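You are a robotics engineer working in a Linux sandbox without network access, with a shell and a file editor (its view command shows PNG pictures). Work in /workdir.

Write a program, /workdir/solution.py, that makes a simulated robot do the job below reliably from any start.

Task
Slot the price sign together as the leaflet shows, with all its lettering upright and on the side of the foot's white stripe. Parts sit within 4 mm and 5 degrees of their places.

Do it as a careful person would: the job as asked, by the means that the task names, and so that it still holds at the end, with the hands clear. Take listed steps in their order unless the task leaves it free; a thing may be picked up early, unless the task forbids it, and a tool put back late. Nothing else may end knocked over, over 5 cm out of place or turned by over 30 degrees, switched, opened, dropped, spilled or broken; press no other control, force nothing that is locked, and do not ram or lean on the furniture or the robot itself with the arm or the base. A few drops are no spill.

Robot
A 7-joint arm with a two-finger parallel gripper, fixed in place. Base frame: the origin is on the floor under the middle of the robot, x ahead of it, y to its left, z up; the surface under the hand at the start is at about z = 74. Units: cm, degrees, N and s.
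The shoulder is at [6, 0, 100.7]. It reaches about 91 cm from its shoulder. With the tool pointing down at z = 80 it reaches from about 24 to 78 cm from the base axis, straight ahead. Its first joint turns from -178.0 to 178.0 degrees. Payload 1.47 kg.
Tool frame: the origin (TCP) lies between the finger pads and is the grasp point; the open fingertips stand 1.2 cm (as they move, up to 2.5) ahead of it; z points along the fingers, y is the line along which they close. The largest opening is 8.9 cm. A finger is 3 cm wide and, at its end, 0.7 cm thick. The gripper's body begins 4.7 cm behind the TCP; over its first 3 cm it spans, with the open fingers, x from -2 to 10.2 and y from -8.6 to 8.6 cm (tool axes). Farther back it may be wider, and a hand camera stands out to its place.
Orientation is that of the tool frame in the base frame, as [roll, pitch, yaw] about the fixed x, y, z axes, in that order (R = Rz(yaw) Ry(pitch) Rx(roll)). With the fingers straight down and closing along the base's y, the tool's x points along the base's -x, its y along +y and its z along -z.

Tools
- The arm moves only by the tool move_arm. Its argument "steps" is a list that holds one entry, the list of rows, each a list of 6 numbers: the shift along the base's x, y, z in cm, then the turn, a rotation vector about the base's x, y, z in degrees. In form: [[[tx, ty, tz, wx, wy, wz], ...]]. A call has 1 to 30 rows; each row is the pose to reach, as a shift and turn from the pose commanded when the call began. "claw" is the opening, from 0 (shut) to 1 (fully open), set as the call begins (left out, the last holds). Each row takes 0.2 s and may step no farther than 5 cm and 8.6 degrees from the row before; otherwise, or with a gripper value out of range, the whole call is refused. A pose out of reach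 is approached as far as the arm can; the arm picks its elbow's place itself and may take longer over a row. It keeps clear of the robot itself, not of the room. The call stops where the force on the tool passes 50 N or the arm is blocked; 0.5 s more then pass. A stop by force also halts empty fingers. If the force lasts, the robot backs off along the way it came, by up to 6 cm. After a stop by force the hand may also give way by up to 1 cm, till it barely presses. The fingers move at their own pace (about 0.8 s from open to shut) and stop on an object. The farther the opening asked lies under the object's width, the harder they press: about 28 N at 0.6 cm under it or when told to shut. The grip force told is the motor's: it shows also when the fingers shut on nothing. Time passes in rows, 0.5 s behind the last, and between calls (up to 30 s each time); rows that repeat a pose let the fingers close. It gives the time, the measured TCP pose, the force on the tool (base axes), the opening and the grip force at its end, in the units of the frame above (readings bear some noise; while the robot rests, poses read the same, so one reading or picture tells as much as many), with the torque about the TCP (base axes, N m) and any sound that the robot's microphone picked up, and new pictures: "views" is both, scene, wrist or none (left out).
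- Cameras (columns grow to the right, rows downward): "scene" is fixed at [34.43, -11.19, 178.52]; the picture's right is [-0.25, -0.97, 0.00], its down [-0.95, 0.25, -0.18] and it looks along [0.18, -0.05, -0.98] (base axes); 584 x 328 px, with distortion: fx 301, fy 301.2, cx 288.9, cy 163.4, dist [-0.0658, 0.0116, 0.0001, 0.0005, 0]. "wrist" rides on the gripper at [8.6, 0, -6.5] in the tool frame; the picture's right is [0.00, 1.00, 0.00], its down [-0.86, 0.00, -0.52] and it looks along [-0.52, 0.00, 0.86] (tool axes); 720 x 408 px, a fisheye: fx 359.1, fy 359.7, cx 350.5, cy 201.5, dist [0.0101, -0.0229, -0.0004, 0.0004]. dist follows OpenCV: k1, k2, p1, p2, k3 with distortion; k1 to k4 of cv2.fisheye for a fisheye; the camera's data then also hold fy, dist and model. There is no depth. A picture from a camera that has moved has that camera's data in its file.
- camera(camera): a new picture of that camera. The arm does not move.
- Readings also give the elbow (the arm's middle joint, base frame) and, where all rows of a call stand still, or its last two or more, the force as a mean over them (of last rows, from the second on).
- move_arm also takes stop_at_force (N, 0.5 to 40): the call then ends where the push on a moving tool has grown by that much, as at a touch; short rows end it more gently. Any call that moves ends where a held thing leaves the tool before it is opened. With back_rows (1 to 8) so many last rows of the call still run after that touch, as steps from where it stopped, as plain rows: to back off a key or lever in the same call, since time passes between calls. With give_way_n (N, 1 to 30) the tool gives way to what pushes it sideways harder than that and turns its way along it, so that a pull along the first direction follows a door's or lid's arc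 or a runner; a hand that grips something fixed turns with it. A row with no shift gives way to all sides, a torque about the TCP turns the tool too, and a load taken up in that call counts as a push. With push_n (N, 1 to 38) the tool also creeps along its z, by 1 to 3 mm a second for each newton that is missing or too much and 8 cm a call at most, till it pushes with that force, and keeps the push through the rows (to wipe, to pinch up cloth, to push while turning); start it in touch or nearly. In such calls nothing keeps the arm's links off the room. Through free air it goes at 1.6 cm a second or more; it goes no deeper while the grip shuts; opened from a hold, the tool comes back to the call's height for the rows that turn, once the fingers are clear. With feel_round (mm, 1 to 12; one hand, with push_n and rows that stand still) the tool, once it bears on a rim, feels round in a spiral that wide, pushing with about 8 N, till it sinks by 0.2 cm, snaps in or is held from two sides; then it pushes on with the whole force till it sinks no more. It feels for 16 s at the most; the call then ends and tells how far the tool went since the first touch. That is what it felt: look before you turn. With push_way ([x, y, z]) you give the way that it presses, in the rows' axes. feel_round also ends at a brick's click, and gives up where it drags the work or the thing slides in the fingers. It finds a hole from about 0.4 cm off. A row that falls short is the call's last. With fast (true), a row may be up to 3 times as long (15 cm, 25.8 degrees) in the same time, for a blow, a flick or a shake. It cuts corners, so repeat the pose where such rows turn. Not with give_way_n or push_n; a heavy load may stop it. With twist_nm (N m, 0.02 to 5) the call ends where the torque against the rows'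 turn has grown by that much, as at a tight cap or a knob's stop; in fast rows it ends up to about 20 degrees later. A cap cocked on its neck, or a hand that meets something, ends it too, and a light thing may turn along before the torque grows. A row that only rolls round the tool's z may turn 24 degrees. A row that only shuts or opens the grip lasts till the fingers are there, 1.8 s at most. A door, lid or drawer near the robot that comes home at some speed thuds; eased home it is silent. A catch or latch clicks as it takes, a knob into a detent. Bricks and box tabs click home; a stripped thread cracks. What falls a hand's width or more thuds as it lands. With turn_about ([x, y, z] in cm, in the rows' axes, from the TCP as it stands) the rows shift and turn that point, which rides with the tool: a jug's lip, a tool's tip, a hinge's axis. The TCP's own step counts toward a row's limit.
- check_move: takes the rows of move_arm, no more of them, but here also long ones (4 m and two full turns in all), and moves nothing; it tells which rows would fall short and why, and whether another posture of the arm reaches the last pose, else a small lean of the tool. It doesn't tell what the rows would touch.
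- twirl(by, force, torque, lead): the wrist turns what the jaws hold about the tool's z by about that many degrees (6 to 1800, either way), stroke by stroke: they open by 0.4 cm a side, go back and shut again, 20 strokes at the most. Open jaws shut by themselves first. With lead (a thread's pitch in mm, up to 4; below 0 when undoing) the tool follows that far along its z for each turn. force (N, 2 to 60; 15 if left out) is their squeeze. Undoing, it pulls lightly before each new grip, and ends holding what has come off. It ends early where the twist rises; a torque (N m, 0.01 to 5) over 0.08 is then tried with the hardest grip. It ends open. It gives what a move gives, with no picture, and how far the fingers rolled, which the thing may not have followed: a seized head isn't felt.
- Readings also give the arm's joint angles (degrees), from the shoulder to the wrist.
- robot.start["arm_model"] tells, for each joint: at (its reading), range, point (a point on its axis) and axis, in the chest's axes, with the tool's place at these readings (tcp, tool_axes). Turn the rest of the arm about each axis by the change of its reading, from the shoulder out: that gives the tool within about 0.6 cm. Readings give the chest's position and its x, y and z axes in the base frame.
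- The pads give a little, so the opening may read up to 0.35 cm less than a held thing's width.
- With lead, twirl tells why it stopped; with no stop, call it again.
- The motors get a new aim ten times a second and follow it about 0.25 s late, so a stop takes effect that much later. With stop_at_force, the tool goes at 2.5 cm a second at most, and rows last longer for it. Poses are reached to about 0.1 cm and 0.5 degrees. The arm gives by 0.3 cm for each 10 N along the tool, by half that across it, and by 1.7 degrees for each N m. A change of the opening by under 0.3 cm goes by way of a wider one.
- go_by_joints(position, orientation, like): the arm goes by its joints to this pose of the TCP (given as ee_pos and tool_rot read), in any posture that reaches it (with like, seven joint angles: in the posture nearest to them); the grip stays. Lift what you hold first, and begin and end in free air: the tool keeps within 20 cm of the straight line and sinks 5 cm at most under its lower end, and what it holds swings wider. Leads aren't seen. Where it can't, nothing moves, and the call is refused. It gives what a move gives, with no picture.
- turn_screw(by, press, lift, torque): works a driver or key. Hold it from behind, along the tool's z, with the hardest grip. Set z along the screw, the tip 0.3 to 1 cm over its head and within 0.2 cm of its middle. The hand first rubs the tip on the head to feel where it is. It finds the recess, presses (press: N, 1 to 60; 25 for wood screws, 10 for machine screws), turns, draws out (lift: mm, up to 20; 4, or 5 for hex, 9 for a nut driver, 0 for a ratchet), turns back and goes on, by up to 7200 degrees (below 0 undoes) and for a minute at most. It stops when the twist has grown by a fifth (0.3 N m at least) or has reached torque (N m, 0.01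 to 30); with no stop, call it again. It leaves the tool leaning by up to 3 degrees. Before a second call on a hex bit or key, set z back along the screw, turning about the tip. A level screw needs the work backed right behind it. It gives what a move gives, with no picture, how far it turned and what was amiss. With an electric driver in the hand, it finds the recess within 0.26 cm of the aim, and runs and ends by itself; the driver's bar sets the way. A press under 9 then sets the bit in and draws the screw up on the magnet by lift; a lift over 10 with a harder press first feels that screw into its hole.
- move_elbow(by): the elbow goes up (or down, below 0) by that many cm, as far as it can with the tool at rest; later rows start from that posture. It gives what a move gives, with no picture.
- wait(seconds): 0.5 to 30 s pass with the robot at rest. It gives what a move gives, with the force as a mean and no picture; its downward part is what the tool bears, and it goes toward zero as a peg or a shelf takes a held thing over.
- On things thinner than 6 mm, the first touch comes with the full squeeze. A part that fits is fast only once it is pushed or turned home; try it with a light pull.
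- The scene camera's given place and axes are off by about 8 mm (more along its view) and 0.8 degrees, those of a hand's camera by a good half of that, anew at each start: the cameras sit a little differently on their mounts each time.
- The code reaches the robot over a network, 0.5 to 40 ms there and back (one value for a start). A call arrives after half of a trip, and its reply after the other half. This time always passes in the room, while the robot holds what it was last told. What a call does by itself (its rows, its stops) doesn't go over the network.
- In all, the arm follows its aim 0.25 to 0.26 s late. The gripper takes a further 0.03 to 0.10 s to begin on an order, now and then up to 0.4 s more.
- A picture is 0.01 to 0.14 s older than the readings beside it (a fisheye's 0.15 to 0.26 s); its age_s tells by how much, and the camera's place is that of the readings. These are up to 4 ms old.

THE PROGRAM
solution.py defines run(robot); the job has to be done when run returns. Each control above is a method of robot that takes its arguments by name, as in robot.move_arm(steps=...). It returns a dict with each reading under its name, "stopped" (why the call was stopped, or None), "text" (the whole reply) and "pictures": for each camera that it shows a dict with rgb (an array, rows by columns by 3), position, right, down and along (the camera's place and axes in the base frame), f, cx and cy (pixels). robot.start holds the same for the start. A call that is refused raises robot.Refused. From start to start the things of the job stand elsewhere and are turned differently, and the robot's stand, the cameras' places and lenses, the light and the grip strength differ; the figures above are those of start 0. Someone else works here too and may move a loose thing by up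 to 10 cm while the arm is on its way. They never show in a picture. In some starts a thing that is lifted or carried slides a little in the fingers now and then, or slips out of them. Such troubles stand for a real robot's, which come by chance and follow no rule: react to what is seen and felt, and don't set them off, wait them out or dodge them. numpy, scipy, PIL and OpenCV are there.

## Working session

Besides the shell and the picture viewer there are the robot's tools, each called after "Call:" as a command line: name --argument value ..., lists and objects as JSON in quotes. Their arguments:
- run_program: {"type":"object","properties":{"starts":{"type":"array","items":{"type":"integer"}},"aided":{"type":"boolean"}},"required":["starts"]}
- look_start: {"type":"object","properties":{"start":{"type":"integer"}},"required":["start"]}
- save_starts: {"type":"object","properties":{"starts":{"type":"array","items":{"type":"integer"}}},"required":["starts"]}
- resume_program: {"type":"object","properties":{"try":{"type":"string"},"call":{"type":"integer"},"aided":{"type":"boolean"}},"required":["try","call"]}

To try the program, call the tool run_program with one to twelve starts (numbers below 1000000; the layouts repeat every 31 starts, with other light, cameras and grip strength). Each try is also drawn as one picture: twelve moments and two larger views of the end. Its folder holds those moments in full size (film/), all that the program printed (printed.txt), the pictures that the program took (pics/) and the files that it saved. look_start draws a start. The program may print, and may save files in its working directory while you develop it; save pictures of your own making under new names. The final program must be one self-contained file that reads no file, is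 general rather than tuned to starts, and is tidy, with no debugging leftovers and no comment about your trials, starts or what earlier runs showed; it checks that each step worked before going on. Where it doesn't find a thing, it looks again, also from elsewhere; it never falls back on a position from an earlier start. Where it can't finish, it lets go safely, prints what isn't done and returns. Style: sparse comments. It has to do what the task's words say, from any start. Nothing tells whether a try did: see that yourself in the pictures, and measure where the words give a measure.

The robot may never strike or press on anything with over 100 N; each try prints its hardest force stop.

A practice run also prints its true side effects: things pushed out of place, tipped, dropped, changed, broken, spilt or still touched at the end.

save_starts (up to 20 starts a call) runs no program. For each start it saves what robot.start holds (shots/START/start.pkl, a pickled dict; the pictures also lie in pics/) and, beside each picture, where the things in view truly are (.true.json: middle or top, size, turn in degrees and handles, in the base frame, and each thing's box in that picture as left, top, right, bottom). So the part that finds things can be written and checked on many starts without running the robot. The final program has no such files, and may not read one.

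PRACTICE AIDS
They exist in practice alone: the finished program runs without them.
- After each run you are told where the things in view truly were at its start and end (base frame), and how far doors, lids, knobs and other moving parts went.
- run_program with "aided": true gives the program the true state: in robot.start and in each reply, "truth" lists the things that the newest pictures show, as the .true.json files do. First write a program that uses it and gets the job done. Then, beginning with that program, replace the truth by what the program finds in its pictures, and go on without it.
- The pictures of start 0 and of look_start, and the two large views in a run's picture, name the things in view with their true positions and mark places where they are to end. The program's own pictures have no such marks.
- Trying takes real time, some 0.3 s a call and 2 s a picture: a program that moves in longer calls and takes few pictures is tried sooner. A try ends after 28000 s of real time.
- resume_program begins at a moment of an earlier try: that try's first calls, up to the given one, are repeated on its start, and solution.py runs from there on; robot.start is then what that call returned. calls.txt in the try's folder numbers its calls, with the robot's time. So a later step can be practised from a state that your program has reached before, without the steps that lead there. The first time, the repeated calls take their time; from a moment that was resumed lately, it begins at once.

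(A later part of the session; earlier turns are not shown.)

Call:
run_program --starts '[0]' --aided true

```text
start 0: the program ran to its end; ended at 40 s after 29 calls; force stops 0; side effects: none; picture: runs/004_start0/film.png
truly, at the start (base frame, cm): sign foot middle [66.8, -20.2, 75.4], turned -99.0 degrees; grooved upright middle [49.3, -37.4, 75.1], turned -68.0 degrees; grooved upright middle [60.4, -46.0, 75.1], turned -83.0 degrees; grooved upright middle [60.0, -55.2, 75.1], turned -74.0 degrees; blue name slat middle [50.6, 1.7, 76.9], turned -77.0 degrees; red name slat middle [39.9, -0.9, 76.9], turned -77.0 degrees; yellow name slat middle [45.2, 0.4, 76.9], turned -77.0 degrees; blue price slat middle [63.9, 8.1, 76.9], turned -68.0 degrees; red price slat middle [69.0, 10.1, 76.9], turned -68.0 degrees; yellow price slat middle [58.8, 6.0, 76.9], turned -68.0 degrees; header rail middle [41.2, -22.5, 76.2], turned 16.0 degrees; name slat rest middle [45.2, 0.4, 74.8], turned -77.0 degrees
truly, at the end (base frame, cm): sign foot middle [66.8, -20.2, 75.4], turned -99.0 degrees; grooved upright middle [49.3, -37.4, 75.1], turned -68.0 degrees; grooved upright middle [60.4, -46.0, 75.1], turned -83.0 degrees; grooved upright middle [60.0, -55.2, 75.1], turned -74.0 degrees; blue name slat middle [50.6, 1.7, 76.9], turned -77.0 degrees; red name slat middle [39.9, -0.9, 76.9], turned -77.0 degrees; yellow name slat middle [45.2, 0.4, 76.9], turned -77.0 degrees; blue price slat middle [63.9, 8.1, 76.9], turned -68.0 degrees; red price slat middle [69.0, 10.1, 76.9], turned -68.0 degrees; yellow price slat middle [58.8, 6.0, 76.9], turned -68.0 degrees; header rail middle [41.2, -22.5, 76.2], turned 16.0 degrees; price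 slat rest middle [63.9, 8.1, 74.8], turned -68.0 degrees; blue line plug middle [55.4, 23.3, 74.8], turned -18.0 degrees; yellow line plug middle [60.8, 23.3, 74.8], turned -18.0 degrees; red line plug middle [50.0, 23.3, 74.8], turned -18.0 degrees; white line plug middle [66.2, 23.3, 74.8], turned -18.0 degrees
}, {'name': 'header rail', 'centre': [41.2, -22.5, 76.2], 'size': [28.0, 3.0, 4.5], 'yaw': 16.0, 'tilt': 0, 'foot_top_z': [74.0, 78.5]}, {'name': 'name slat rest', 'centre': [45.2, 0.4, 74.8], 'size': [12.9, 14.4, 1.6], 'yaw': -77.0, 'tilt': 0, 'foot_top_z': [74.0, 75.6]}]
go [ 72.35 -22.   102.73] -> [72.3, -21.99, 102.85] [-179.9, 15.0, -179.9] [-22.6, 36.2, 4.5, 60.8, 2.3, 68.9, 160.1] [0.1, -0.1, 0.7] None 3.2
taken
dict_keys(['stopped', 'text', 'taken', 'truth', 'pictures'])
go [ 78.84 -31.    98.49] -> [75.48, -26.39, 100.61] [-179.9, 15.0, -179.9] [-24.0, 57.6, 5.6, 27.6, 0.6, 80.9, 158.3] [-0.7, 0.1, -1.0] None 5.0
go [ 78.84 -14.    98.49] -> [75.5, -9.58, 100.67] [-179.9, 15.0, -179.9] [-11.2, 35.8, 4.4, 65.1, -0.6, 64.3, 172.2] [0.1, -0.3, -0.3] None 7.4
go [ 60. -20. 100.] -> [56.8, -15.43, 102.18] [-179.9, -0.2, 180.0] [-19.6, 10.4, 3.1, 95.1, -0.7, 74.6, 163.6] [-0.4, 0.1, 0.1] None 9.7
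go [ 62.46 -20.2   90.89] -> [59.27, -15.67, 93.03] [-179.9, -0.1, 180.0] [-18.5, 18.1, 2.5, 99.9, -1.0, 62.2, 164.3] [0.0, 0.6, 0.0] None 11.5
go [ 69.49 -20.2   88.35] -> [65.11, -15.65, 90.87] [179.8, -20.9, -179.8] [-13.1, 59.8, 0.6, 33.8, -5.1, 106.9, 166.6] [0.4, 0.1, -1.4] None 12.9
go [ 55. -30. 100.] -> [50.59, -25.42, 102.59] [179.9, 4.1, -179.9] [-29.9, 4.0, -0.8, 103.4, 2.4, 69.2, 148.5] [-0.4, 0.0, 0.0] None 15.5
go [ 50.14 -37.4   83.89] -> [45.73, -32.9, 86.44] [180.0, -5.9, -179.8] [-32.9, 18.7, -5.8, 109.7, -2.2, 56.3, 142.6] [1.0, -0.2, -0.3] None 17.0
go [ 49.06 -38.07  83.9 ] -> [44.68, -33.55, 86.35] [-180.0, 4.1, -109.9] [-47.2, 16.1, 5.2, 114.3, 3.1, 51.3, 65.8] [-0.3, 0.1, 0.3] None 19.4
go [ 49.06 -36.73  83.9 ] -> [44.62, -32.24, 86.32] [180.0, 3.9, 109.9] [31.6, 46.9, -81.8, 117.8, 52.7, 61.9, 175.3] [1.3, -0.4, -0.4] None 24.3
go [ 40.15 -18.83  90.04] -> [35.72, -14.28, 92.49] [179.8, 4.1, 106.1] [69.5, 85.1, -119.1, 143.9, 63.7, 98.4, 175.3] [0.8, 0.2, 0.1] None 26.1
go [ 41.2  -26.32  90.04] -> [36.79, -21.82, 92.51] [180.0, 3.8, -89.9] [65.4, 40.8, -112.4, 134.6, 41.6, 72.8, 19.6] [-0.9, 0.4, 0.4] None 30.8
go [42.49 -0.23 88.33] -> [38.12, 4.29, 90.86] [-179.8, 4.1, -166.9] [104.2, 83.8, -117.7, 147.5, 66.5, 96.8, 120.4] [-0.2, -0.3, 0.8] None 34.2
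go [45.68 -2.34 88.33] -> [41.35, 2.16, 90.81] [180.0, 4.0, -79.9] [98.6, 61.6, -112.6, 139.6, 57.5, 85.1, 35.5] [0.3, -0.1, -0.3] None 36.9
go [62.28  7.45 86.61] -> [57.98, 11.99, 89.04] [179.8, 3.7, -158.1] [78.3, 72.0, -96.7, 107.3, 73.9, 88.8, 127.9] [-0.1, -0.5, 0.4] None 39.5
```

```bash
cd /workdir; ls runs/004_start0 runs/004_start0/pics; cat runs/004_start0/calls.txt | cut -c1-200 | head; python3 -c "
import cv2,glob,numpy as np
fs=sorted(glob.glob('runs/004_start0/pics/*wrist.png'))
print(fs)
ims=[cv2.imread(f) for f in fs[1:]]
cv2.imwrite('v/a.png',np.vstack([cv2.resize(cv2.rotate(i,cv2.ROTATE_180),None,fx=2,fy=2,interpolation=cv2.INTER_CUBIC) for i in ims[:2]]))
r=ims[3:]
while len(r)%2: r.append(r[0]*0)
cv2.imwrite('v/b.png',np.vstack([np.hstack(r[i:i+2]) for i in range(0,len(r),2)]))
"
```

```text
runs/004_start0:
calls.txt
film
film.png
pics
printed.txt
solution.py

runs/004_start0/pics:
000_scene.json
000_scene.png
000_wrist.json
000_wrist.png
002_wrist.json
002_wrist.png
005_wrist.json
005_wrist.png
007_wrist.json
007_wrist.png
011_wrist.json
011_wrist.png
013_wrist.json
013_wrist.png
017_wrist.json
017_wrist.png
019_wrist.json
019_wrist.png
022_wrist.json
022_wrist.png
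024_wrist.json
024_wrist.png
027_wrist.json
027_wrist.png
029_wrist.json
029_wrist.png
032_wrist.json
032_wrist.png
034_wrist.json
034_wrist.png
035_scene.json
035_scene.png
1 3.2 s move_arm
2 3.2 s camera
3 5.0 s move_arm
4 5.0 s camera
5 7.4 s move_arm
6 7.4 s camera
7 9.7 s move_arm
8 11.5 s move_arm
9 11.5 s camera
10 12.9 s move_arm
['runs/004_start0/pics/000_wrist.png', 'runs/004_start0/pics/002_wrist.png', 'runs/004_start0/pics/005_wrist.png', 'runs/004_start0/pics/007_wrist.png', 'runs/004_start0/pics/011_wrist.png', 'runs/004_start0/pics/013_wrist.png', 'runs/004_start0/pics/017_wrist.png', 'runs/004_start0/pics/019_wrist.png', 'runs/004_start0/pics/022_wrist.png', 'runs/004_start0/pics/024_wrist.png', 'runs/004_start0/pics/027_wrist.png', 'runs/004_start0/pics/029_wrist.png', 'runs/004_start0/pics/032_wrist.png', 'runs/004_start0/pics/034_wrist.png']
```

View /workdir/v/a.png

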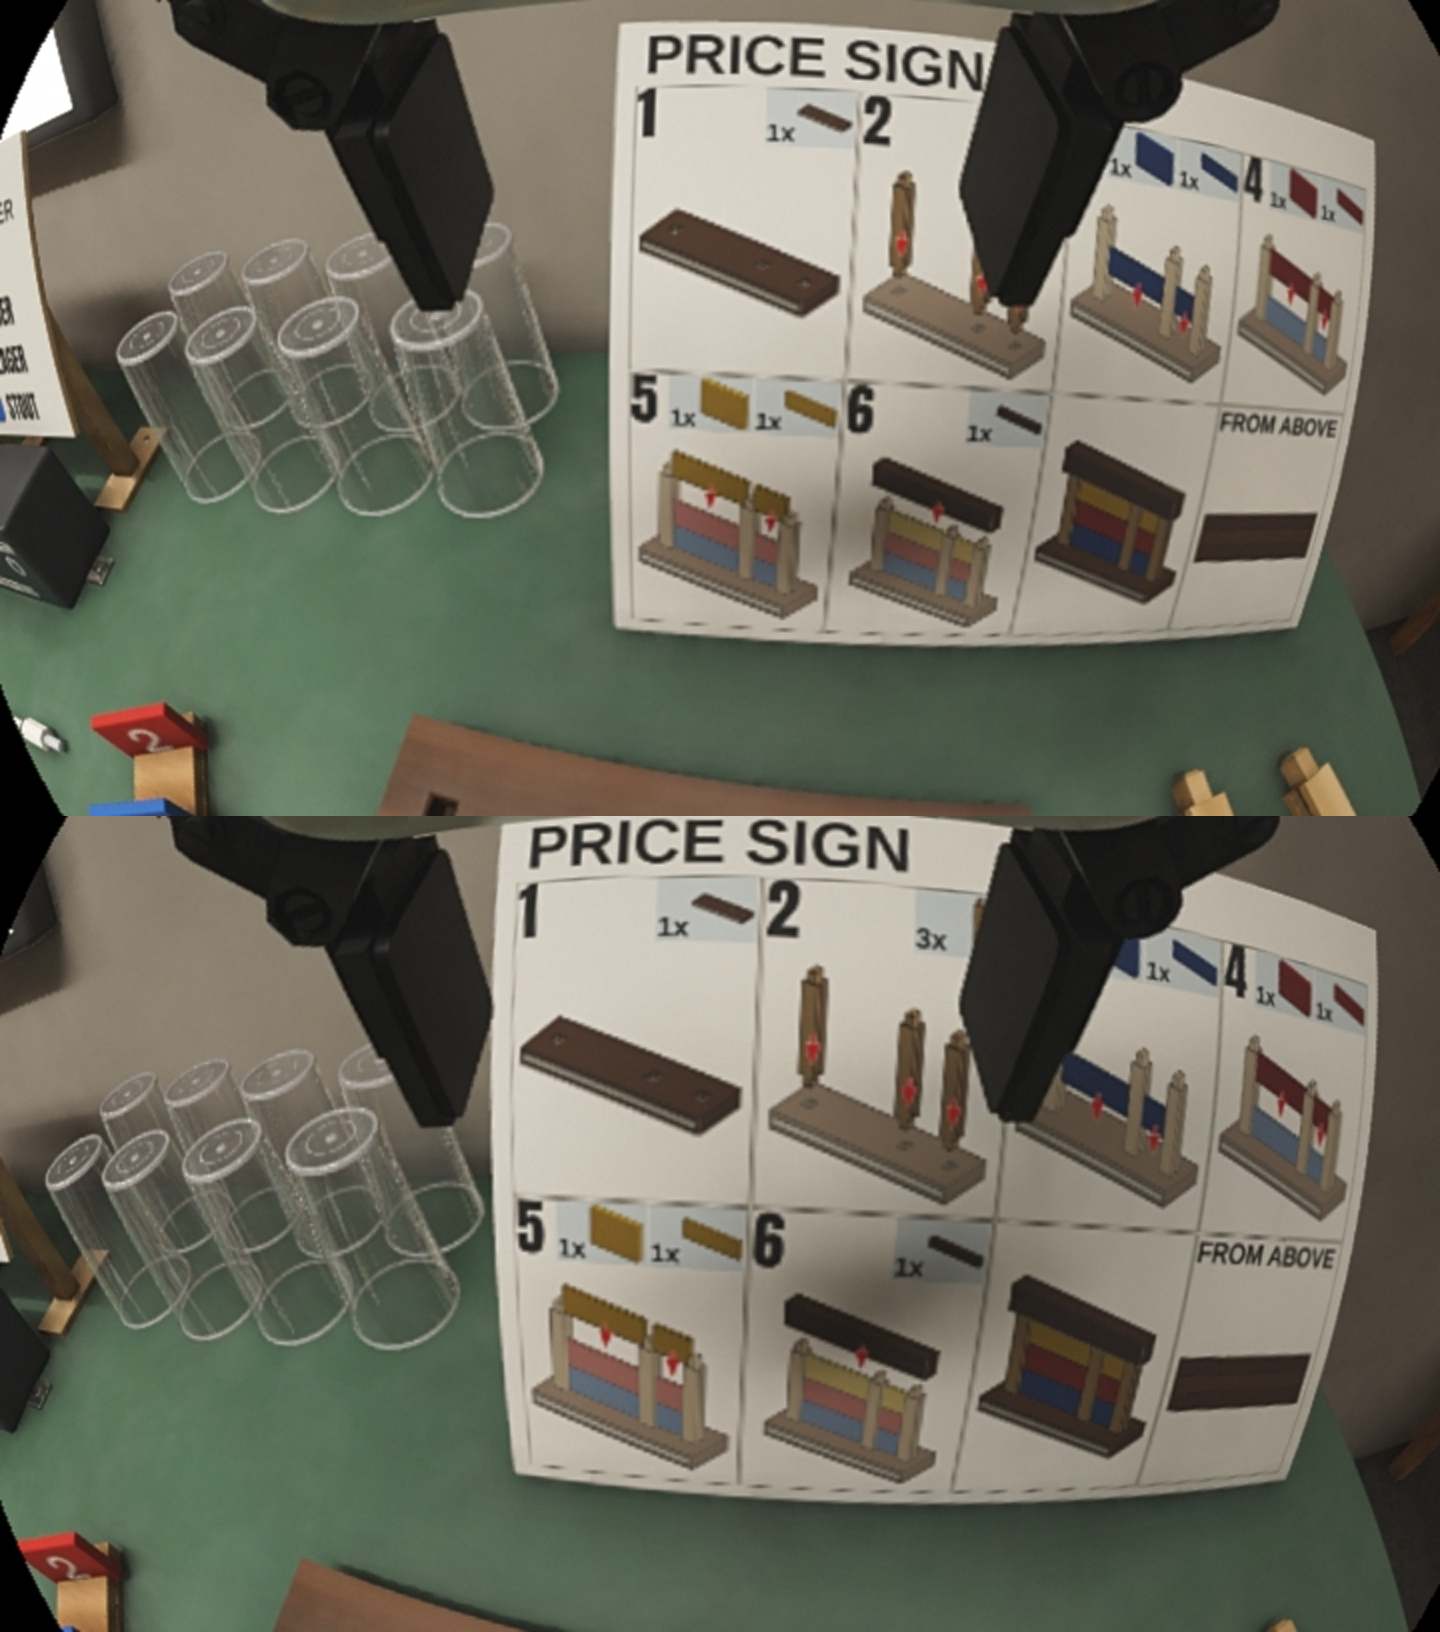

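View /workdir/v/b.png

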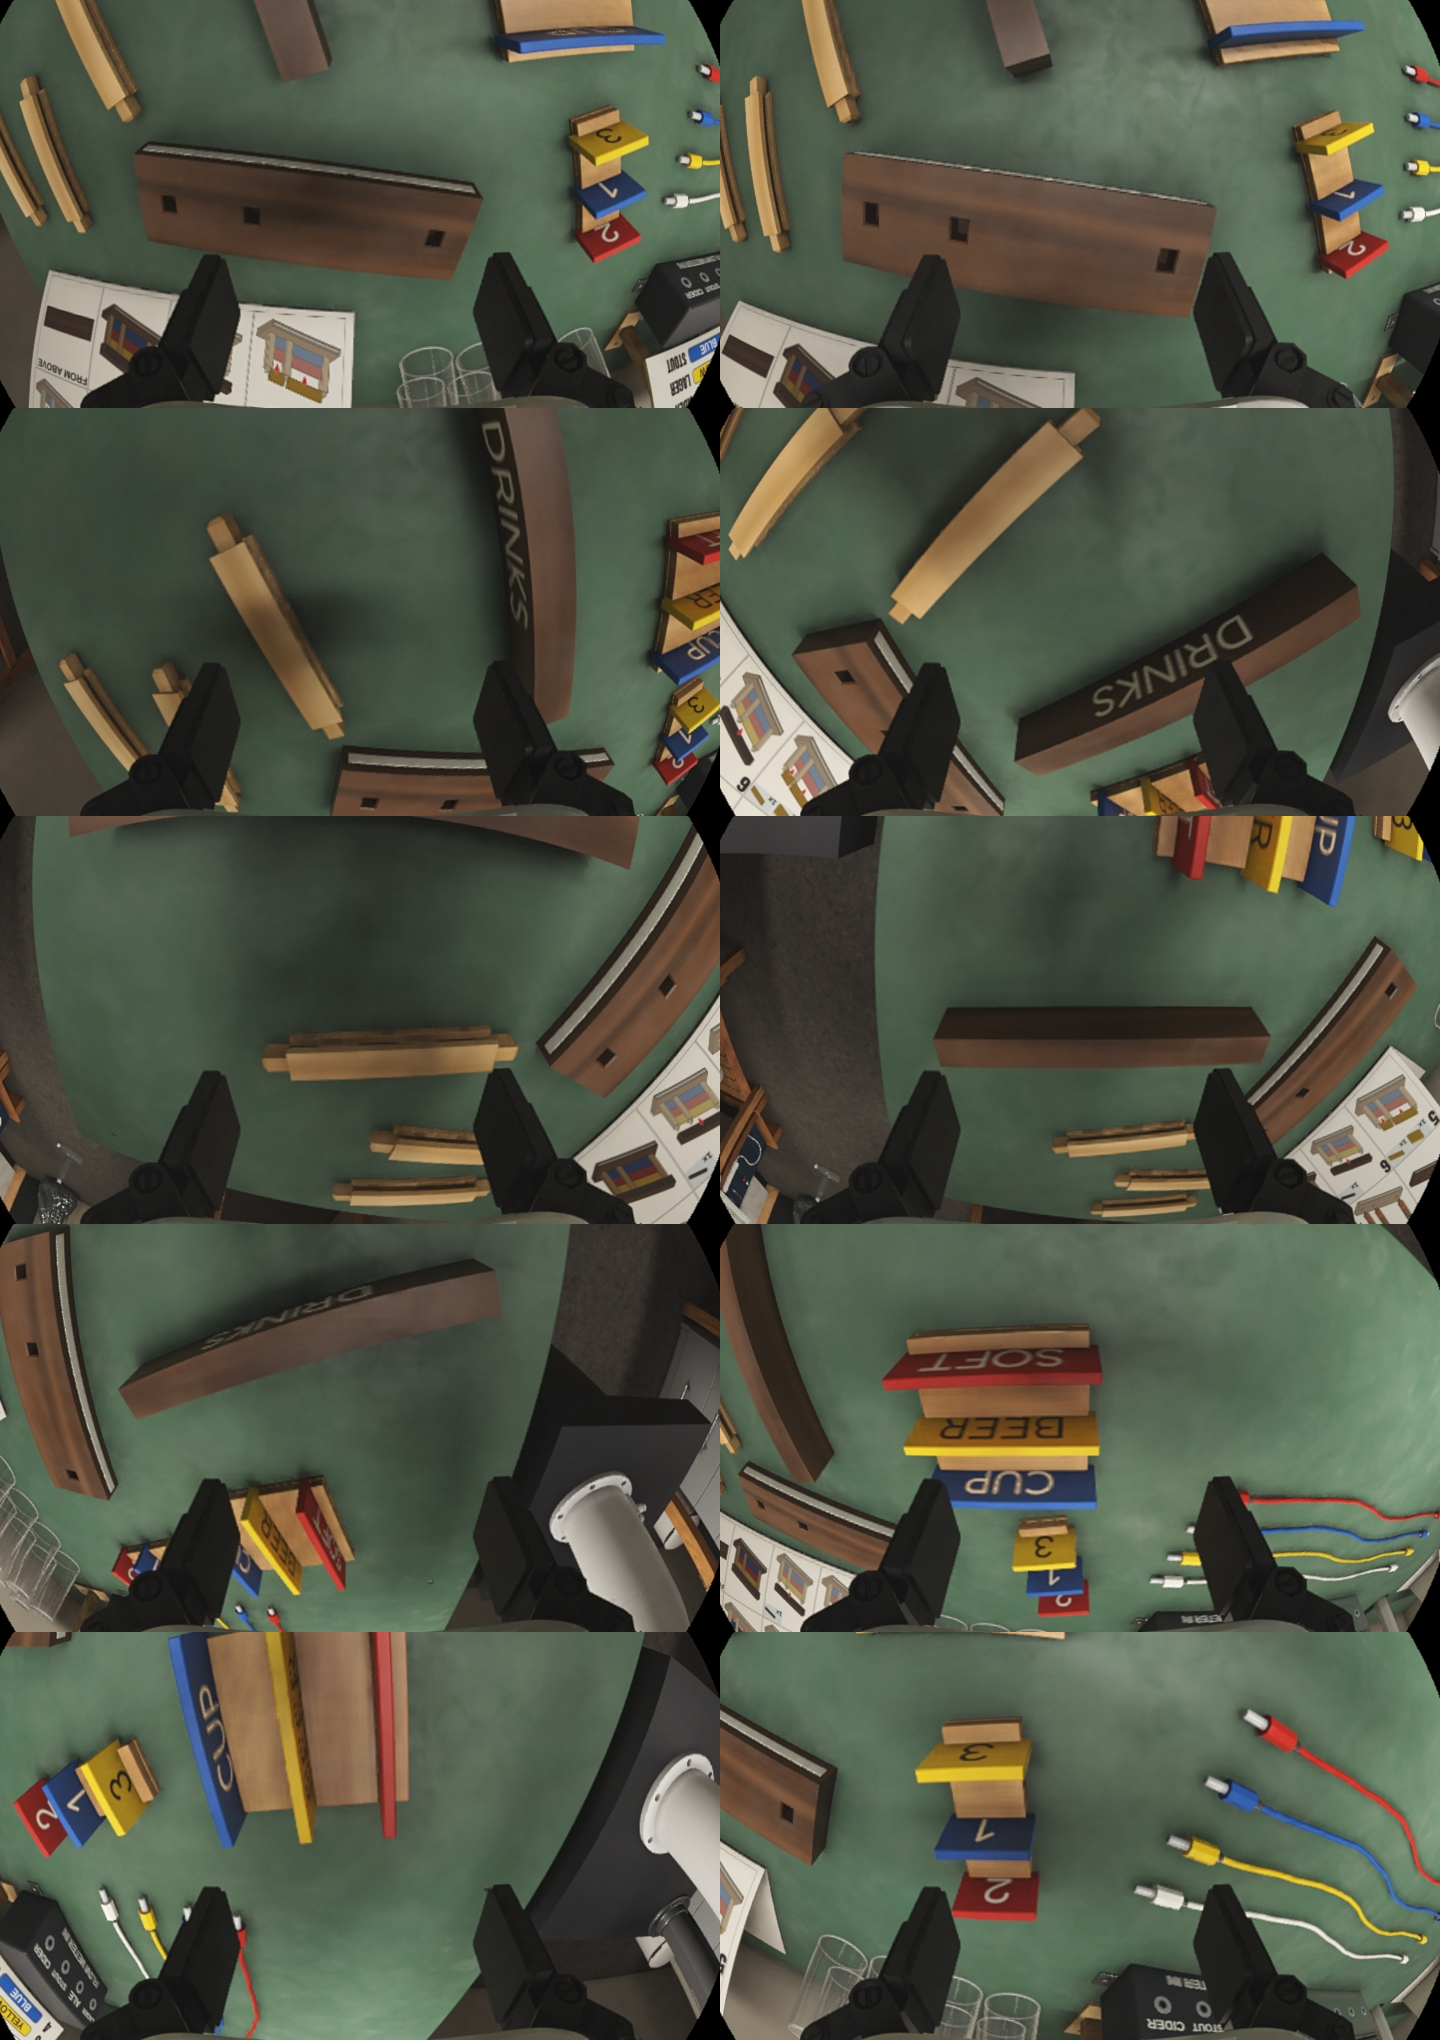

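```bash
cd /workdir; cat > dev/truth.py <<'EOF'
import json,pickle,numpy as np
def truth(i):
    T={}
    for c in ('scene','wrist'):
        for t in json.load(open(f'/workdir/shots/{i}/pics/000_{c}.true.json'))['things']:
            T[(t['name'],tuple(t['centre']))]=t
    return list(T.values())
def start(i): return pickle.load(open(f'/workdir/shots/{i}/start.pkl','rb'))
EOF
python3 -c "
import sys; sys.path.insert(0,'dev')
from truth import *
for i in range(31):
    s=f'{i:2d}'
    for t in sorted(truth(i),key=lambda t:t['name'].split()[1]+t['name']):
        if 'slat' in t['name'] and 'rest' not in t['name']:
            c=t['centre']; s+=f\" {t['name'][0]}{t['name'].split()[1][0]}:{c[0]:.0f},{c[1]:.0f}\"
            if 'price' in t['name']: s+=f\"({np.hypot(c[0]-6,c[1]):.1f}/{t['yaw']:.0f})\"
    w=start(i)['pictures']['wrist']
    print(s, w['f'],w['rgb'].shape[:2])
"
python3 -c "
import cv2,numpy as np,sys
sys.path.insert(0,'dev')
from truth import *
ims=[]
for i in range(31):
    im=cv2.imread(f'shots/{i}/pics/000_scene.png')
    p=start(i)['pictures']['scene']
    f=[t for t in truth(i) if 'price' in t['name'] and 'blue' in t['name']]
    up=np.mean([t['centre'] for t in truth(i) if 'upright' in t['name']],0)
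    cy=up[1]+24
    u,v=np.meshgrid(np.linspace(30,-30,240),np.linspace(1,-0.2,150))
    P=np.stack([82+v*16,cy+u,74+v*24],-1)-p['position']
    X=P@np.array([p['right'],p['down'],p['along']]).T
    ims.append(cv2.remap(im,(X[...,0]/X[...,2]*p['f']+p['cx']).astype('f4'),(X[...,1]/X[...,2]*p['f']+p['cy']).astype('f4'),cv2.INTER_CUBIC))
ims+= [ims[0]*0]*5
cv2.imwrite('v/a.png',np.vstack([np.hstack(ims[i:i+6]) for i in range(0,36,6)]))
"
```

```text
 0 bn:51,2 rn:40,-1 yn:45,0 bp:64,8(58.5/-68) rp:69,10(63.8/-68) yp:59,6(53.1/-68) 359.1 (408, 720)
 1 bn:60,4 rn:49,2 yn:55,3 bp:72,-1(66.3/-91) rp:78,-1(71.8/-91) yp:67,-1(60.8/-91) 359.1 (408, 720)
 2 bn:60,6 rn:50,2 yn:55,4 bp:74,3(68.2/-102) rp:80,2(73.6/-102) yp:69,4(63.0/-102) 359.1 (408, 720)
 3 bn:48,1 rn:37,0 yn:43,1 bp:64,5(57.8/-96) rp:69,4(63.2/-96) yp:58,5(52.4/-96) 359.1 (408, 720)
 4 bn:52,11 rn:41,12 yn:46,12 bp:69,16(65.2/-104) rp:75,14(70.2/-104) yp:64,17(60.4/-104) 359.1 (408, 720)
 5 bn:61,14 rn:50,14 yn:55,14 bp:72,3(66.4/-86) rp:78,4(71.9/-86) yp:67,3(61.0/-86) 359.1 (408, 720)
 6 bn:53,16 rn:43,12 yn:48,14 bp:67,18(63.8/-86) rp:73,18(69.1/-86) yp:62,18(58.4/-86) 359.1 (408, 720)
 7 bn:56,18 rn:45,20 yn:50,19 bp:74,13(69.3/-107) rp:79,11(74.2/-107) yp:69,14(64.5/-107) 359.1 (408, 720)
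 8 bn:61,22 rn:50,20 yn:55,21 bp:77,14(72.4/-86) rp:83,14(77.9/-86) yp:72,13(67.0/-86) 359.1 (408, 720)
 9 bn:55,4 rn:44,5 yn:49,5 bp:68,5(62.7/-91) rp:74,5(68.1/-91) yp:63,5(57.2/-91) 359.1 (408, 720)
10 bn:52,2 rn:42,0 yn:47,1 bp:72,-2(66.4/-112) rp:77,-4(71.5/-112) yp:67,0(61.3/-112) 359.1 (408, 720)
11 bn:61,32 rn:50,30 yn:56,31 bp:73,23(71.3/-104) rp:79,22(75.9/-104) yp:68,25(66.8/-104) 359.1 (408, 720)
12 bn:52,13 rn:42,18 yn:47,16 bp:68,20(65.0/-115) rp:73,18(69.0/-115) yp:63,22(61.1/-115) 359.1 (408, 720)
13 bn:57,7 rn:46,8 yn:51,8 bp:69,8(63.4/-58) rp:74,12(68.5/-58) yp:64,6(58.5/-58) 359.1 (408, 720)
14 bn:62,16 rn:51,18 yn:56,17 bp:75,17(70.9/-71) rp:80,19(76.4/-71) yp:70,15(65.4/-71) 359.1 (408, 720)
15 bn:62,21 rn:52,20 yn:57,20 bp:76,14(70.9/-90) rp:81,14(76.3/-90) yp:70,14(65.5/-90) 359.1 (408, 720)
16 bn:49,5 rn:40,-0 yn:45,2 bp:70,5(64.3/-89) rp:76,5(69.8/-89) yp:65,5(58.8/-89) 359.1 (408, 720)
17 bn:50,-1 rn:39,0 yn:44,-1 bp:75,6(69.0/-76) rp:80,7(74.4/-76) yp:69,5(63.6/-76) 359.1 (408, 720)
18 bn:51,6 rn:40,8 yn:46,7 bp:70,6(64.4/-70) rp:75,8(69.7/-70) yp:65,4(59.0/-70) 359.1 (408, 720)
19 bn:56,19 rn:47,12 yn:52,16 bp:74,15(69.9/-82) rp:80,16(75.3/-82) yp:69,14(64.3/-82) 359.1 (408, 720)
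20 bn:58,-1 rn:47,-1 yn:52,-1 bp:76,2(70.3/-94) rp:82,1(75.8/-94) yp:71,2(64.8/-94) 359.1 (408, 720)
21 bn:53,7 rn:42,8 yn:48,7 bp:70,8(64.1/-82) rp:75,9(69.5/-82) yp:64,8(58.5/-82) 359.1 (408, 720)
22 bn:52,0 rn:41,2 yn:47,1 bp:75,4(69.0/-80) rp:80,5(74.5/-80) yp:70,3(63.6/-80) 359.1 (408, 720)
23 bn:63,-1 rn:52,-0 yn:57,-0 bp:74,2(68.5/-100) rp:80,1(73.9/-100) yp:69,3(63.2/-100) 359.1 (408, 720)
24 bn:52,7 rn:41,8 yn:46,8 bp:75,5(69.3/-78) rp:80,6(74.7/-78) yp:70,4(63.8/-78) 359.1 (408, 720)
25 bn:59,7 rn:48,8 yn:53,8 bp:74,1(67.7/-96) rp:79,0(73.2/-96) yp:68,2(62.2/-96) 359.1 (408, 720)
26 bn:52,-1 rn:41,1 yn:46,0 bp:69,10(63.6/-96) rp:74,9(69.0/-96) yp:63,10(58.3/-96) 359.1 (408, 720)
27 bn:57,30 rn:46,30 yn:51,30 bp:74,24(71.8/-76) rp:79,25(77.3/-76) yp:68,22(66.3/-76) 359.1 (408, 720)
28 bn:54,16 rn:43,15 yn:48,15 bp:73,15(68.8/-116) rp:78,12(73.1/-116) yp:68,17(64.5/-116) 359.1 (408, 720)
29 bn:58,-3 rn:47,-2 yn:52,-2 bp:70,-15(65.5/-72) rp:75,-14(70.4/-72) yp:64,-17(60.9/-72) 359.1 (408, 720)
30 bn:62,9 rn:51,9 yn:56,9 bp:75,5(68.8/-104) rp:80,3(74.1/-104) yp:69,6(63.6/-104) 359.1 (408, 720)
```

View /workdir/v/a.png

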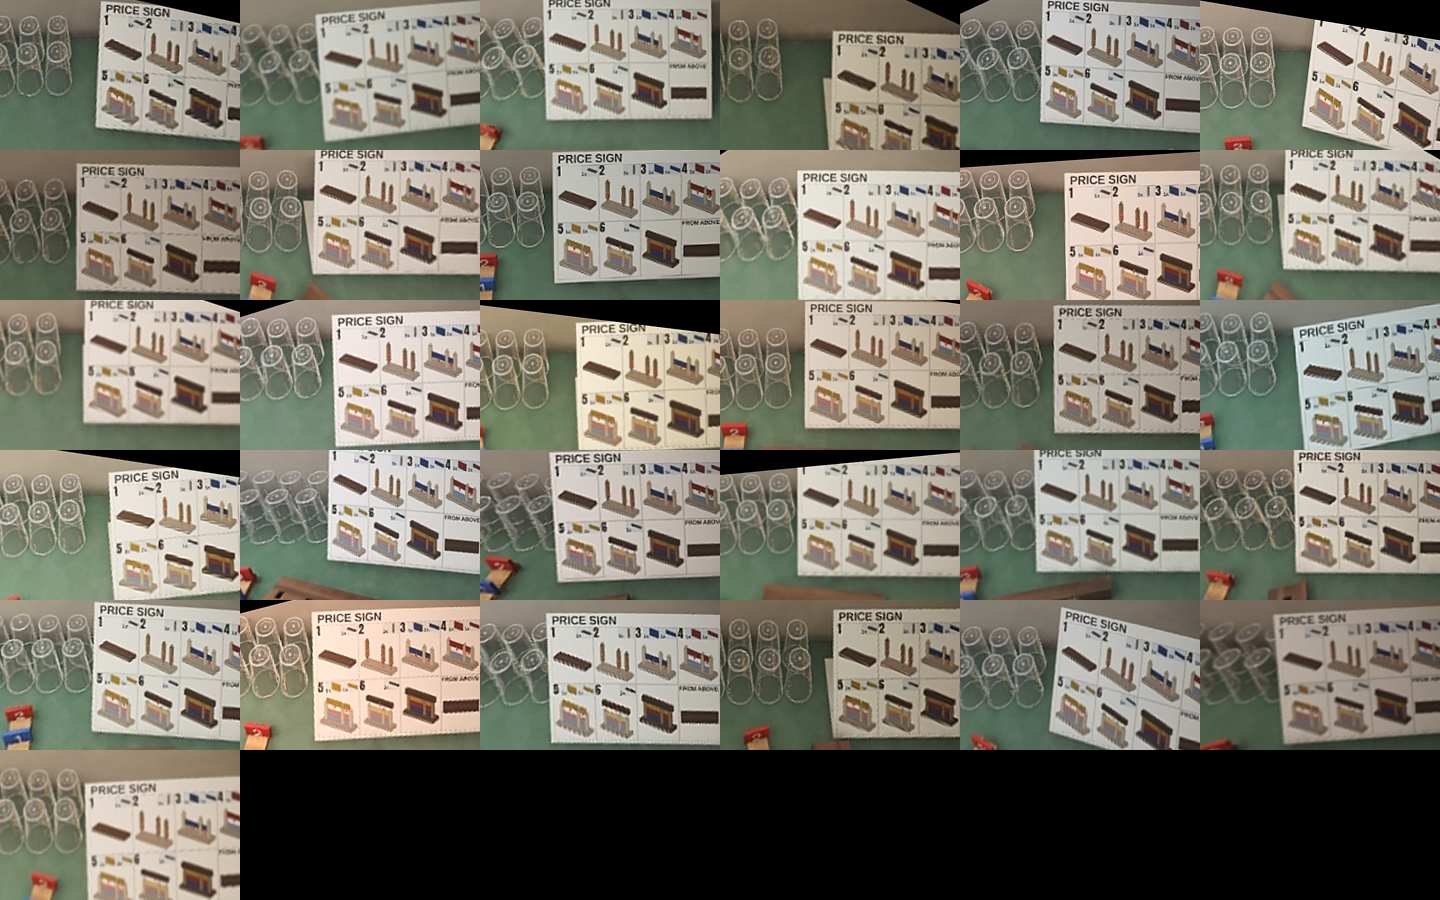

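```bash
cd /workdir; cat > dev/base.py <<'EOF'
import numpy as np, pickle, cv2
from scipy.spatial.transform import Rotation as Rot
def rz(a): return Rot.from_euler('z',a,degrees=True).as_matrix()
def ry(a): return Rot.from_euler('y',a,degrees=True).as_matrix()
def rx(a): return Rot.from_euler('x',a,degrees=True).as_matrix()
DOWN=np.diag([-1.,1,-1])
class Arm:
    def __init__(s,robot):
        s.r=robot; s.take(robot.start); s.shots=[]
    def take(s,r):
        s.last=r
        s.p=np.array(r['ee_pos'],float); s.R=Rot.from_euler('xyz',r['tool_rot'],degrees=True).as_matrix()
        return r
    def show(s,tag):
        l=s.last
        print(tag,l['ee_pos'],l['tool_rot'],'q',np.round(l['joint angles']).astype(int),'F',l['force'],'T',l['wrist_torque'],'w',l['gripper_width'],l['finger_force'],l['stopped'],l['clock'])
    def go(s,p,R=None,step=4.,turn=8.,hold=0,**kw):
        R=s.R if R is None else R
        p=np.array(p,float)
        d=p-s.p; w=Rot.from_matrix(R@s.R.T).as_rotvec(degrees=True)
        n=max(1,int(np.ceil(max(np.linalg.norm(d)/step,np.linalg.norm(w)/turn))))
        if n+hold>30:
            s.go(s.p+d/2,Rot.from_rotvec(w/2,degrees=True).as_matrix()@s.R,step,turn)
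            return s.go(p,R,step,turn,hold,**kw)
        rows=[list(map(float,np.r_[d,w]*(i+1)/n)) for i in range(n)]
        s.take(s.r.move_arm(steps=[rows+[rows[-1]]*hold],**kw))
        s.show('go '+str(p.round(2)))
        return s.last
    def grip(s,w,**kw):
        s.take(s.r.move_arm(steps=[[[0.]*6]*3],claw=float(np.clip(w/8.88,0,1)),**kw)); s.show('grip')
    def snap(s):
        s.take(s.r.wait(seconds=0.5))
        r=s.r.camera(camera='wrist')
        s.shots.append(dict(pic=r['pictures']['wrist'],p=s.p,R=s.R,w=s.last['gripper_width'],truth=r.get('truth')))
        pickle.dump(s.shots,open('shots.pkl','wb'))
        return r
    def look(s,target,dist,yaw=0,pitch=0):
        R=rz(yaw)@ry(pitch)@DOWN
        al=R@np.array([-.52,0,.86]); al/=np.linalg.norm(al)
        c=np.array(target)-al*dist
        s.go(c-R@np.array([8.6,0,-6.5]),R)
        return s.snap()
EOF
cat dev/base.py > solution.py; cat >> solution.py <<'EOF'
def run(robot):
    a=Arm(robot)
    a.go([55,-25,100],rz(80)@DOWN)
    F=np.array([66.8,-20.2,76.8])
    a.look(F,24,81,0)
    a.look(F,22,45,15)
    a.look(F,22,130,15)
    a.look(F,22,171,0)
    a.look(F,20,171,-20)
    a.look(F+[-.6,-4,0],14,100,15)
    U=np.array([49.3,-37.4,75.1]); ax=rz(22)@[1,0,0]
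    a.go([52,-30,95],rz(112)@DOWN)
    a.look(U,17,112,0)
    a.look(U+ax*7,13,112,-15)
    a.look(U-ax*7,13,112,-15)
    a.look(U-ax*7,13,70,-15)
    a.look(U,16,112,30)
    a.look(U-ax*8,13,22,-20)
    # pick with 45 degree lean, fingers pointing outward, camera on top
    R=rz(22+180)@ry(45)@DOWN
    a.go(U+[0,0,16],rz(112)@DOWN)
    a.go(U+[0,0,16],rz(202)@DOWN)
    a.go(U+[0,0,10]-ax*4,R,claw=.6)
    a.snap()
    a.go(U+[0,0,0]-ax*4,R,stop_at_force=5,step=1)
    a.go(a.p+[0,0,.5],R)
    a.snap()
    a.grip(0)
    a.snap()
    a.go(a.p+[0,0,16],R)
    a.snap()
    a.go(a.p+[0,0,4],rz(202)@DOWN)
    a.go(a.p,rz(202)@ry(-45)@DOWN)
    a.snap()
    print(a.last['text'])
EOF
```

```text
(no output)
```

Call:
run_program --starts '[0]' --aided true

```text
start 0: the program ran to its end; ended at 65 s after 57 calls; force stops 0; side effects: sign post is still touched; picture: runs/005_start0/film.png
truly, at the start (base frame, cm): sign foot middle [66.8, -20.2, 75.4], turned -99.0 degrees; grooved upright middle [49.3, -37.4, 75.1], turned -68.0 degrees; grooved upright middle [60.4, -46.0, 75.1], turned -83.0 degrees; grooved upright middle [60.0, -55.2, 75.1], turned -74.0 degrees; blue name slat middle [50.6, 1.7, 76.9], turned -77.0 degrees; red name slat middle [39.9, -0.9, 76.9], turned -77.0 degrees; yellow name slat middle [45.2, 0.4, 76.9], turned -77.0 degrees; blue price slat middle [63.9, 8.1, 76.9], turned -68.0 degrees; red price slat middle [69.0, 10.1, 76.9], turned -68.0 degrees; yellow price slat middle [58.8, 6.0, 76.9], turned -68.0 degrees; header rail middle [41.2, -22.5, 76.2], turned 16.0 degrees; name slat rest middle [45.2, 0.4, 74.8], turned -77.0 degrees
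truly, at the end (base frame, cm): sign foot middle [66.8, -20.2, 75.4], turned -99.0 degrees; grooved upright middle [43.7, -39.7, 93.1], turned -68.0 degrees; grooved upright middle [60.4, -46.0, 75.1], turned -83.0 degrees; grooved upright middle [60.0, -55.2, 75.1], turned -74.0 degrees; blue name slat middle [50.6, 1.7, 76.9], turned -77.0 degrees; red name slat middle [39.9, -0.9, 76.9], turned -77.0 degrees; yellow name slat middle [45.2, 0.4, 76.9], turned -77.0 degrees; blue price slat middle [63.9, 8.1, 76.9], turned -68.0 degrees; red price slat middle [69.0, 10.1, 76.9], turned -68.0 degrees; yellow price slat middle [58.8, 6.0, 76.9], turned -68.0 degrees; header rail middle [41.2, -22.5, 76.2], turned 16.0 degrees; price sign leaflet middle [88.1, -37.4, 87.3], turned -95.0 degrees
07, -39.52, 80.01] [179.7, 15.2, -110.2] q [-46  32  -6 101  19  57  47] F [-1.0, 0.7, 0.1] T [0.02, -0.01, 0.04] w 8.88 0.0 None 31.8
go [ 47.85 -33.81  81.17] [47.79, -33.82, 81.14] [-179.8, -30.1, -67.7] q [ -6  21 -34 132 -42   5  72] F [-0.1, 0.6, -0.2] T [-0.02, 0.03, 0.02] w 8.88 0.0 None 35.1
go [ 42.05 -40.33  80.09] [42.07, -40.34, 80.09] [179.9, 20.0, -158.3] q [-47  25  -7 115  36  40  77] F [-1.1, -0.3, -0.6] T [0.02, 0.01, 0.03] w 8.88 0.1 None 39.4
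go [ 49.3 -37.4  91.1] [49.33, -37.43, 91.08] [180.0, -0.2, -67.9] q [-41  22   0  97   0  60  27] F [0.7, 0.2, 0.0] T [-0.02, -0.02, 0.01] w 8.88 0.1 None 43.4
go [ 49.3 -37.4  91.1] [49.31, -37.41, 91.12] [179.6, 0.2, 21.8] q [-51  22  12  97  -6  60 -59] F [-0.4, -0.1, 0.2] T [-0.04, 0.02, -0.03] w 8.88 0.1 None 46.3
go [ 45.59 -38.9   85.1 ] [45.54, -38.92, 85.0] [-179.9, -44.8, 22.3] q [ -84   26   29  115   48   45 -117] F [0.0, 0.4, -0.6] T [-0.01, 0.01, 0.01] w 5.27 0.1 None 48.2
go [ 45.59 -38.9   75.1 ] [45.63, -38.95, 76.64] [180.0, -45.2, 22.0] q [ -83   38   28  114   51   37 -126] F [-0.7, 0.7, 0.5] T [0.04, 0.01, -0.01] w 5.27 0.3 stopped in row 10: the force on the tool changed by as much as was asked; the commanded pose now lies on the row's line, as far along as the tool got 53.6
go [ 45.63 -38.95  77.14] [45.6, -38.87, 77.13] [179.9, -45.2, 22.0] q [ -83   37   29  114   51   37 -126] F [0.5, 0.5, -0.1] T [0.02, 0.0, -0.02] w 5.27 0.0 None 54.4
grip [45.63, -38.89, 77.14] [-179.9, -44.9, 21.9] q [ -83   37   28  114   51   37 -125] F [-0.4, 0.4, 0.4] T [-0.01, 0.01, 0.0] w 2.39 27.5 None 56.9
go [ 45.63 -38.9   93.14] [45.71, -38.83, 93.12] [-180.0, -45.1, 22.0] q [ -84   17   28  114   48   54 -110] F [1.0, -0.4, -0.3] T [-0.02, 0.02, -0.02] w 2.39 27.9 None 59.5
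go [ 45.71 -38.84  97.13] [45.59, -38.9, 97.17] [179.9, 0.0, 22.0] q [-62  17  20  96  -6  68 -62] F [-0.4, -0.2, -0.8] T [-0.01, 0.01, 0.01] w 2.39 27.7 None 62.5
go [ 45.59 -38.9   97.17] [45.6, -38.94, 97.19] [-179.9, 45.0, 22.0] q [-36  40  12  65 -40 106 -48] F [0.1, 0.6, -0.4] T [-0.02, -0.02, 0.02] w 2.39 27.8 None 64.3
clock: 65.3
ee_pos: [45.57, -38.91, 97.14]
tool_rot: [-179.9, 45.0, 22.0]
force: [-0.3, 0.3, 0.0]
mean force: [-0.24, -0.15, -0.52]
wrist_torque: [0.03, -0.02, 0.02]
gripper_width: 2.39
finger_force: 28.2
joint angles: [-36.3, 40.2, 11.7, 65.6, -40.4, 106.3, -47.6]
elbow: [25.15, -12.49, 119.78]
chest position: [-0.01, -0.0, 100.68]
chest axes: [[1.0, 0.0, 0.0], [0.0, 1.0, 0.0], [0.0, 0.0, 1.0]]
```

```bash
cd /workdir; cat > dev/mont.py <<'EOF'
import sys,pickle,cv2,numpy as np
def mont(ims,cols,out,scale=1):
    ims=[cv2.resize(i,None,fx=scale,fy=scale,interpolation=cv2.INTER_CUBIC if scale>1 else cv2.INTER_AREA) for i in ims]
    while len(ims)%cols: ims.append(ims[0]*0)
    cv2.imwrite(out,np.vstack([np.hstack(ims[i:i+cols]) for i in range(0,len(ims),cols)]))
if __name__=='__main__':
    S=pickle.load(open(sys.argv[1]+'/shots.pkl','rb'))
    idx=eval(sys.argv[2]); ims=[]
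    for i in idx:
        im=S[i]['pic']['rgb'][...,::-1].copy(); cv2.putText(im,str(i),(5,25),0,.8,(0,255,255),2); ims.append(im)
    mont(ims,int(sys.argv[3]),'/workdir/v/a.png',float(sys.argv[4]) if len(sys.argv)>4 else 1)
EOF
ls runs/005_start0; python3 dev/mont.py runs/005_start0 "[3,5,6,7,8,9,11,12,15,16]" 2
```

```text
calls.txt
film
film.png
pics
printed.txt
shots.pkl
solution.py
```

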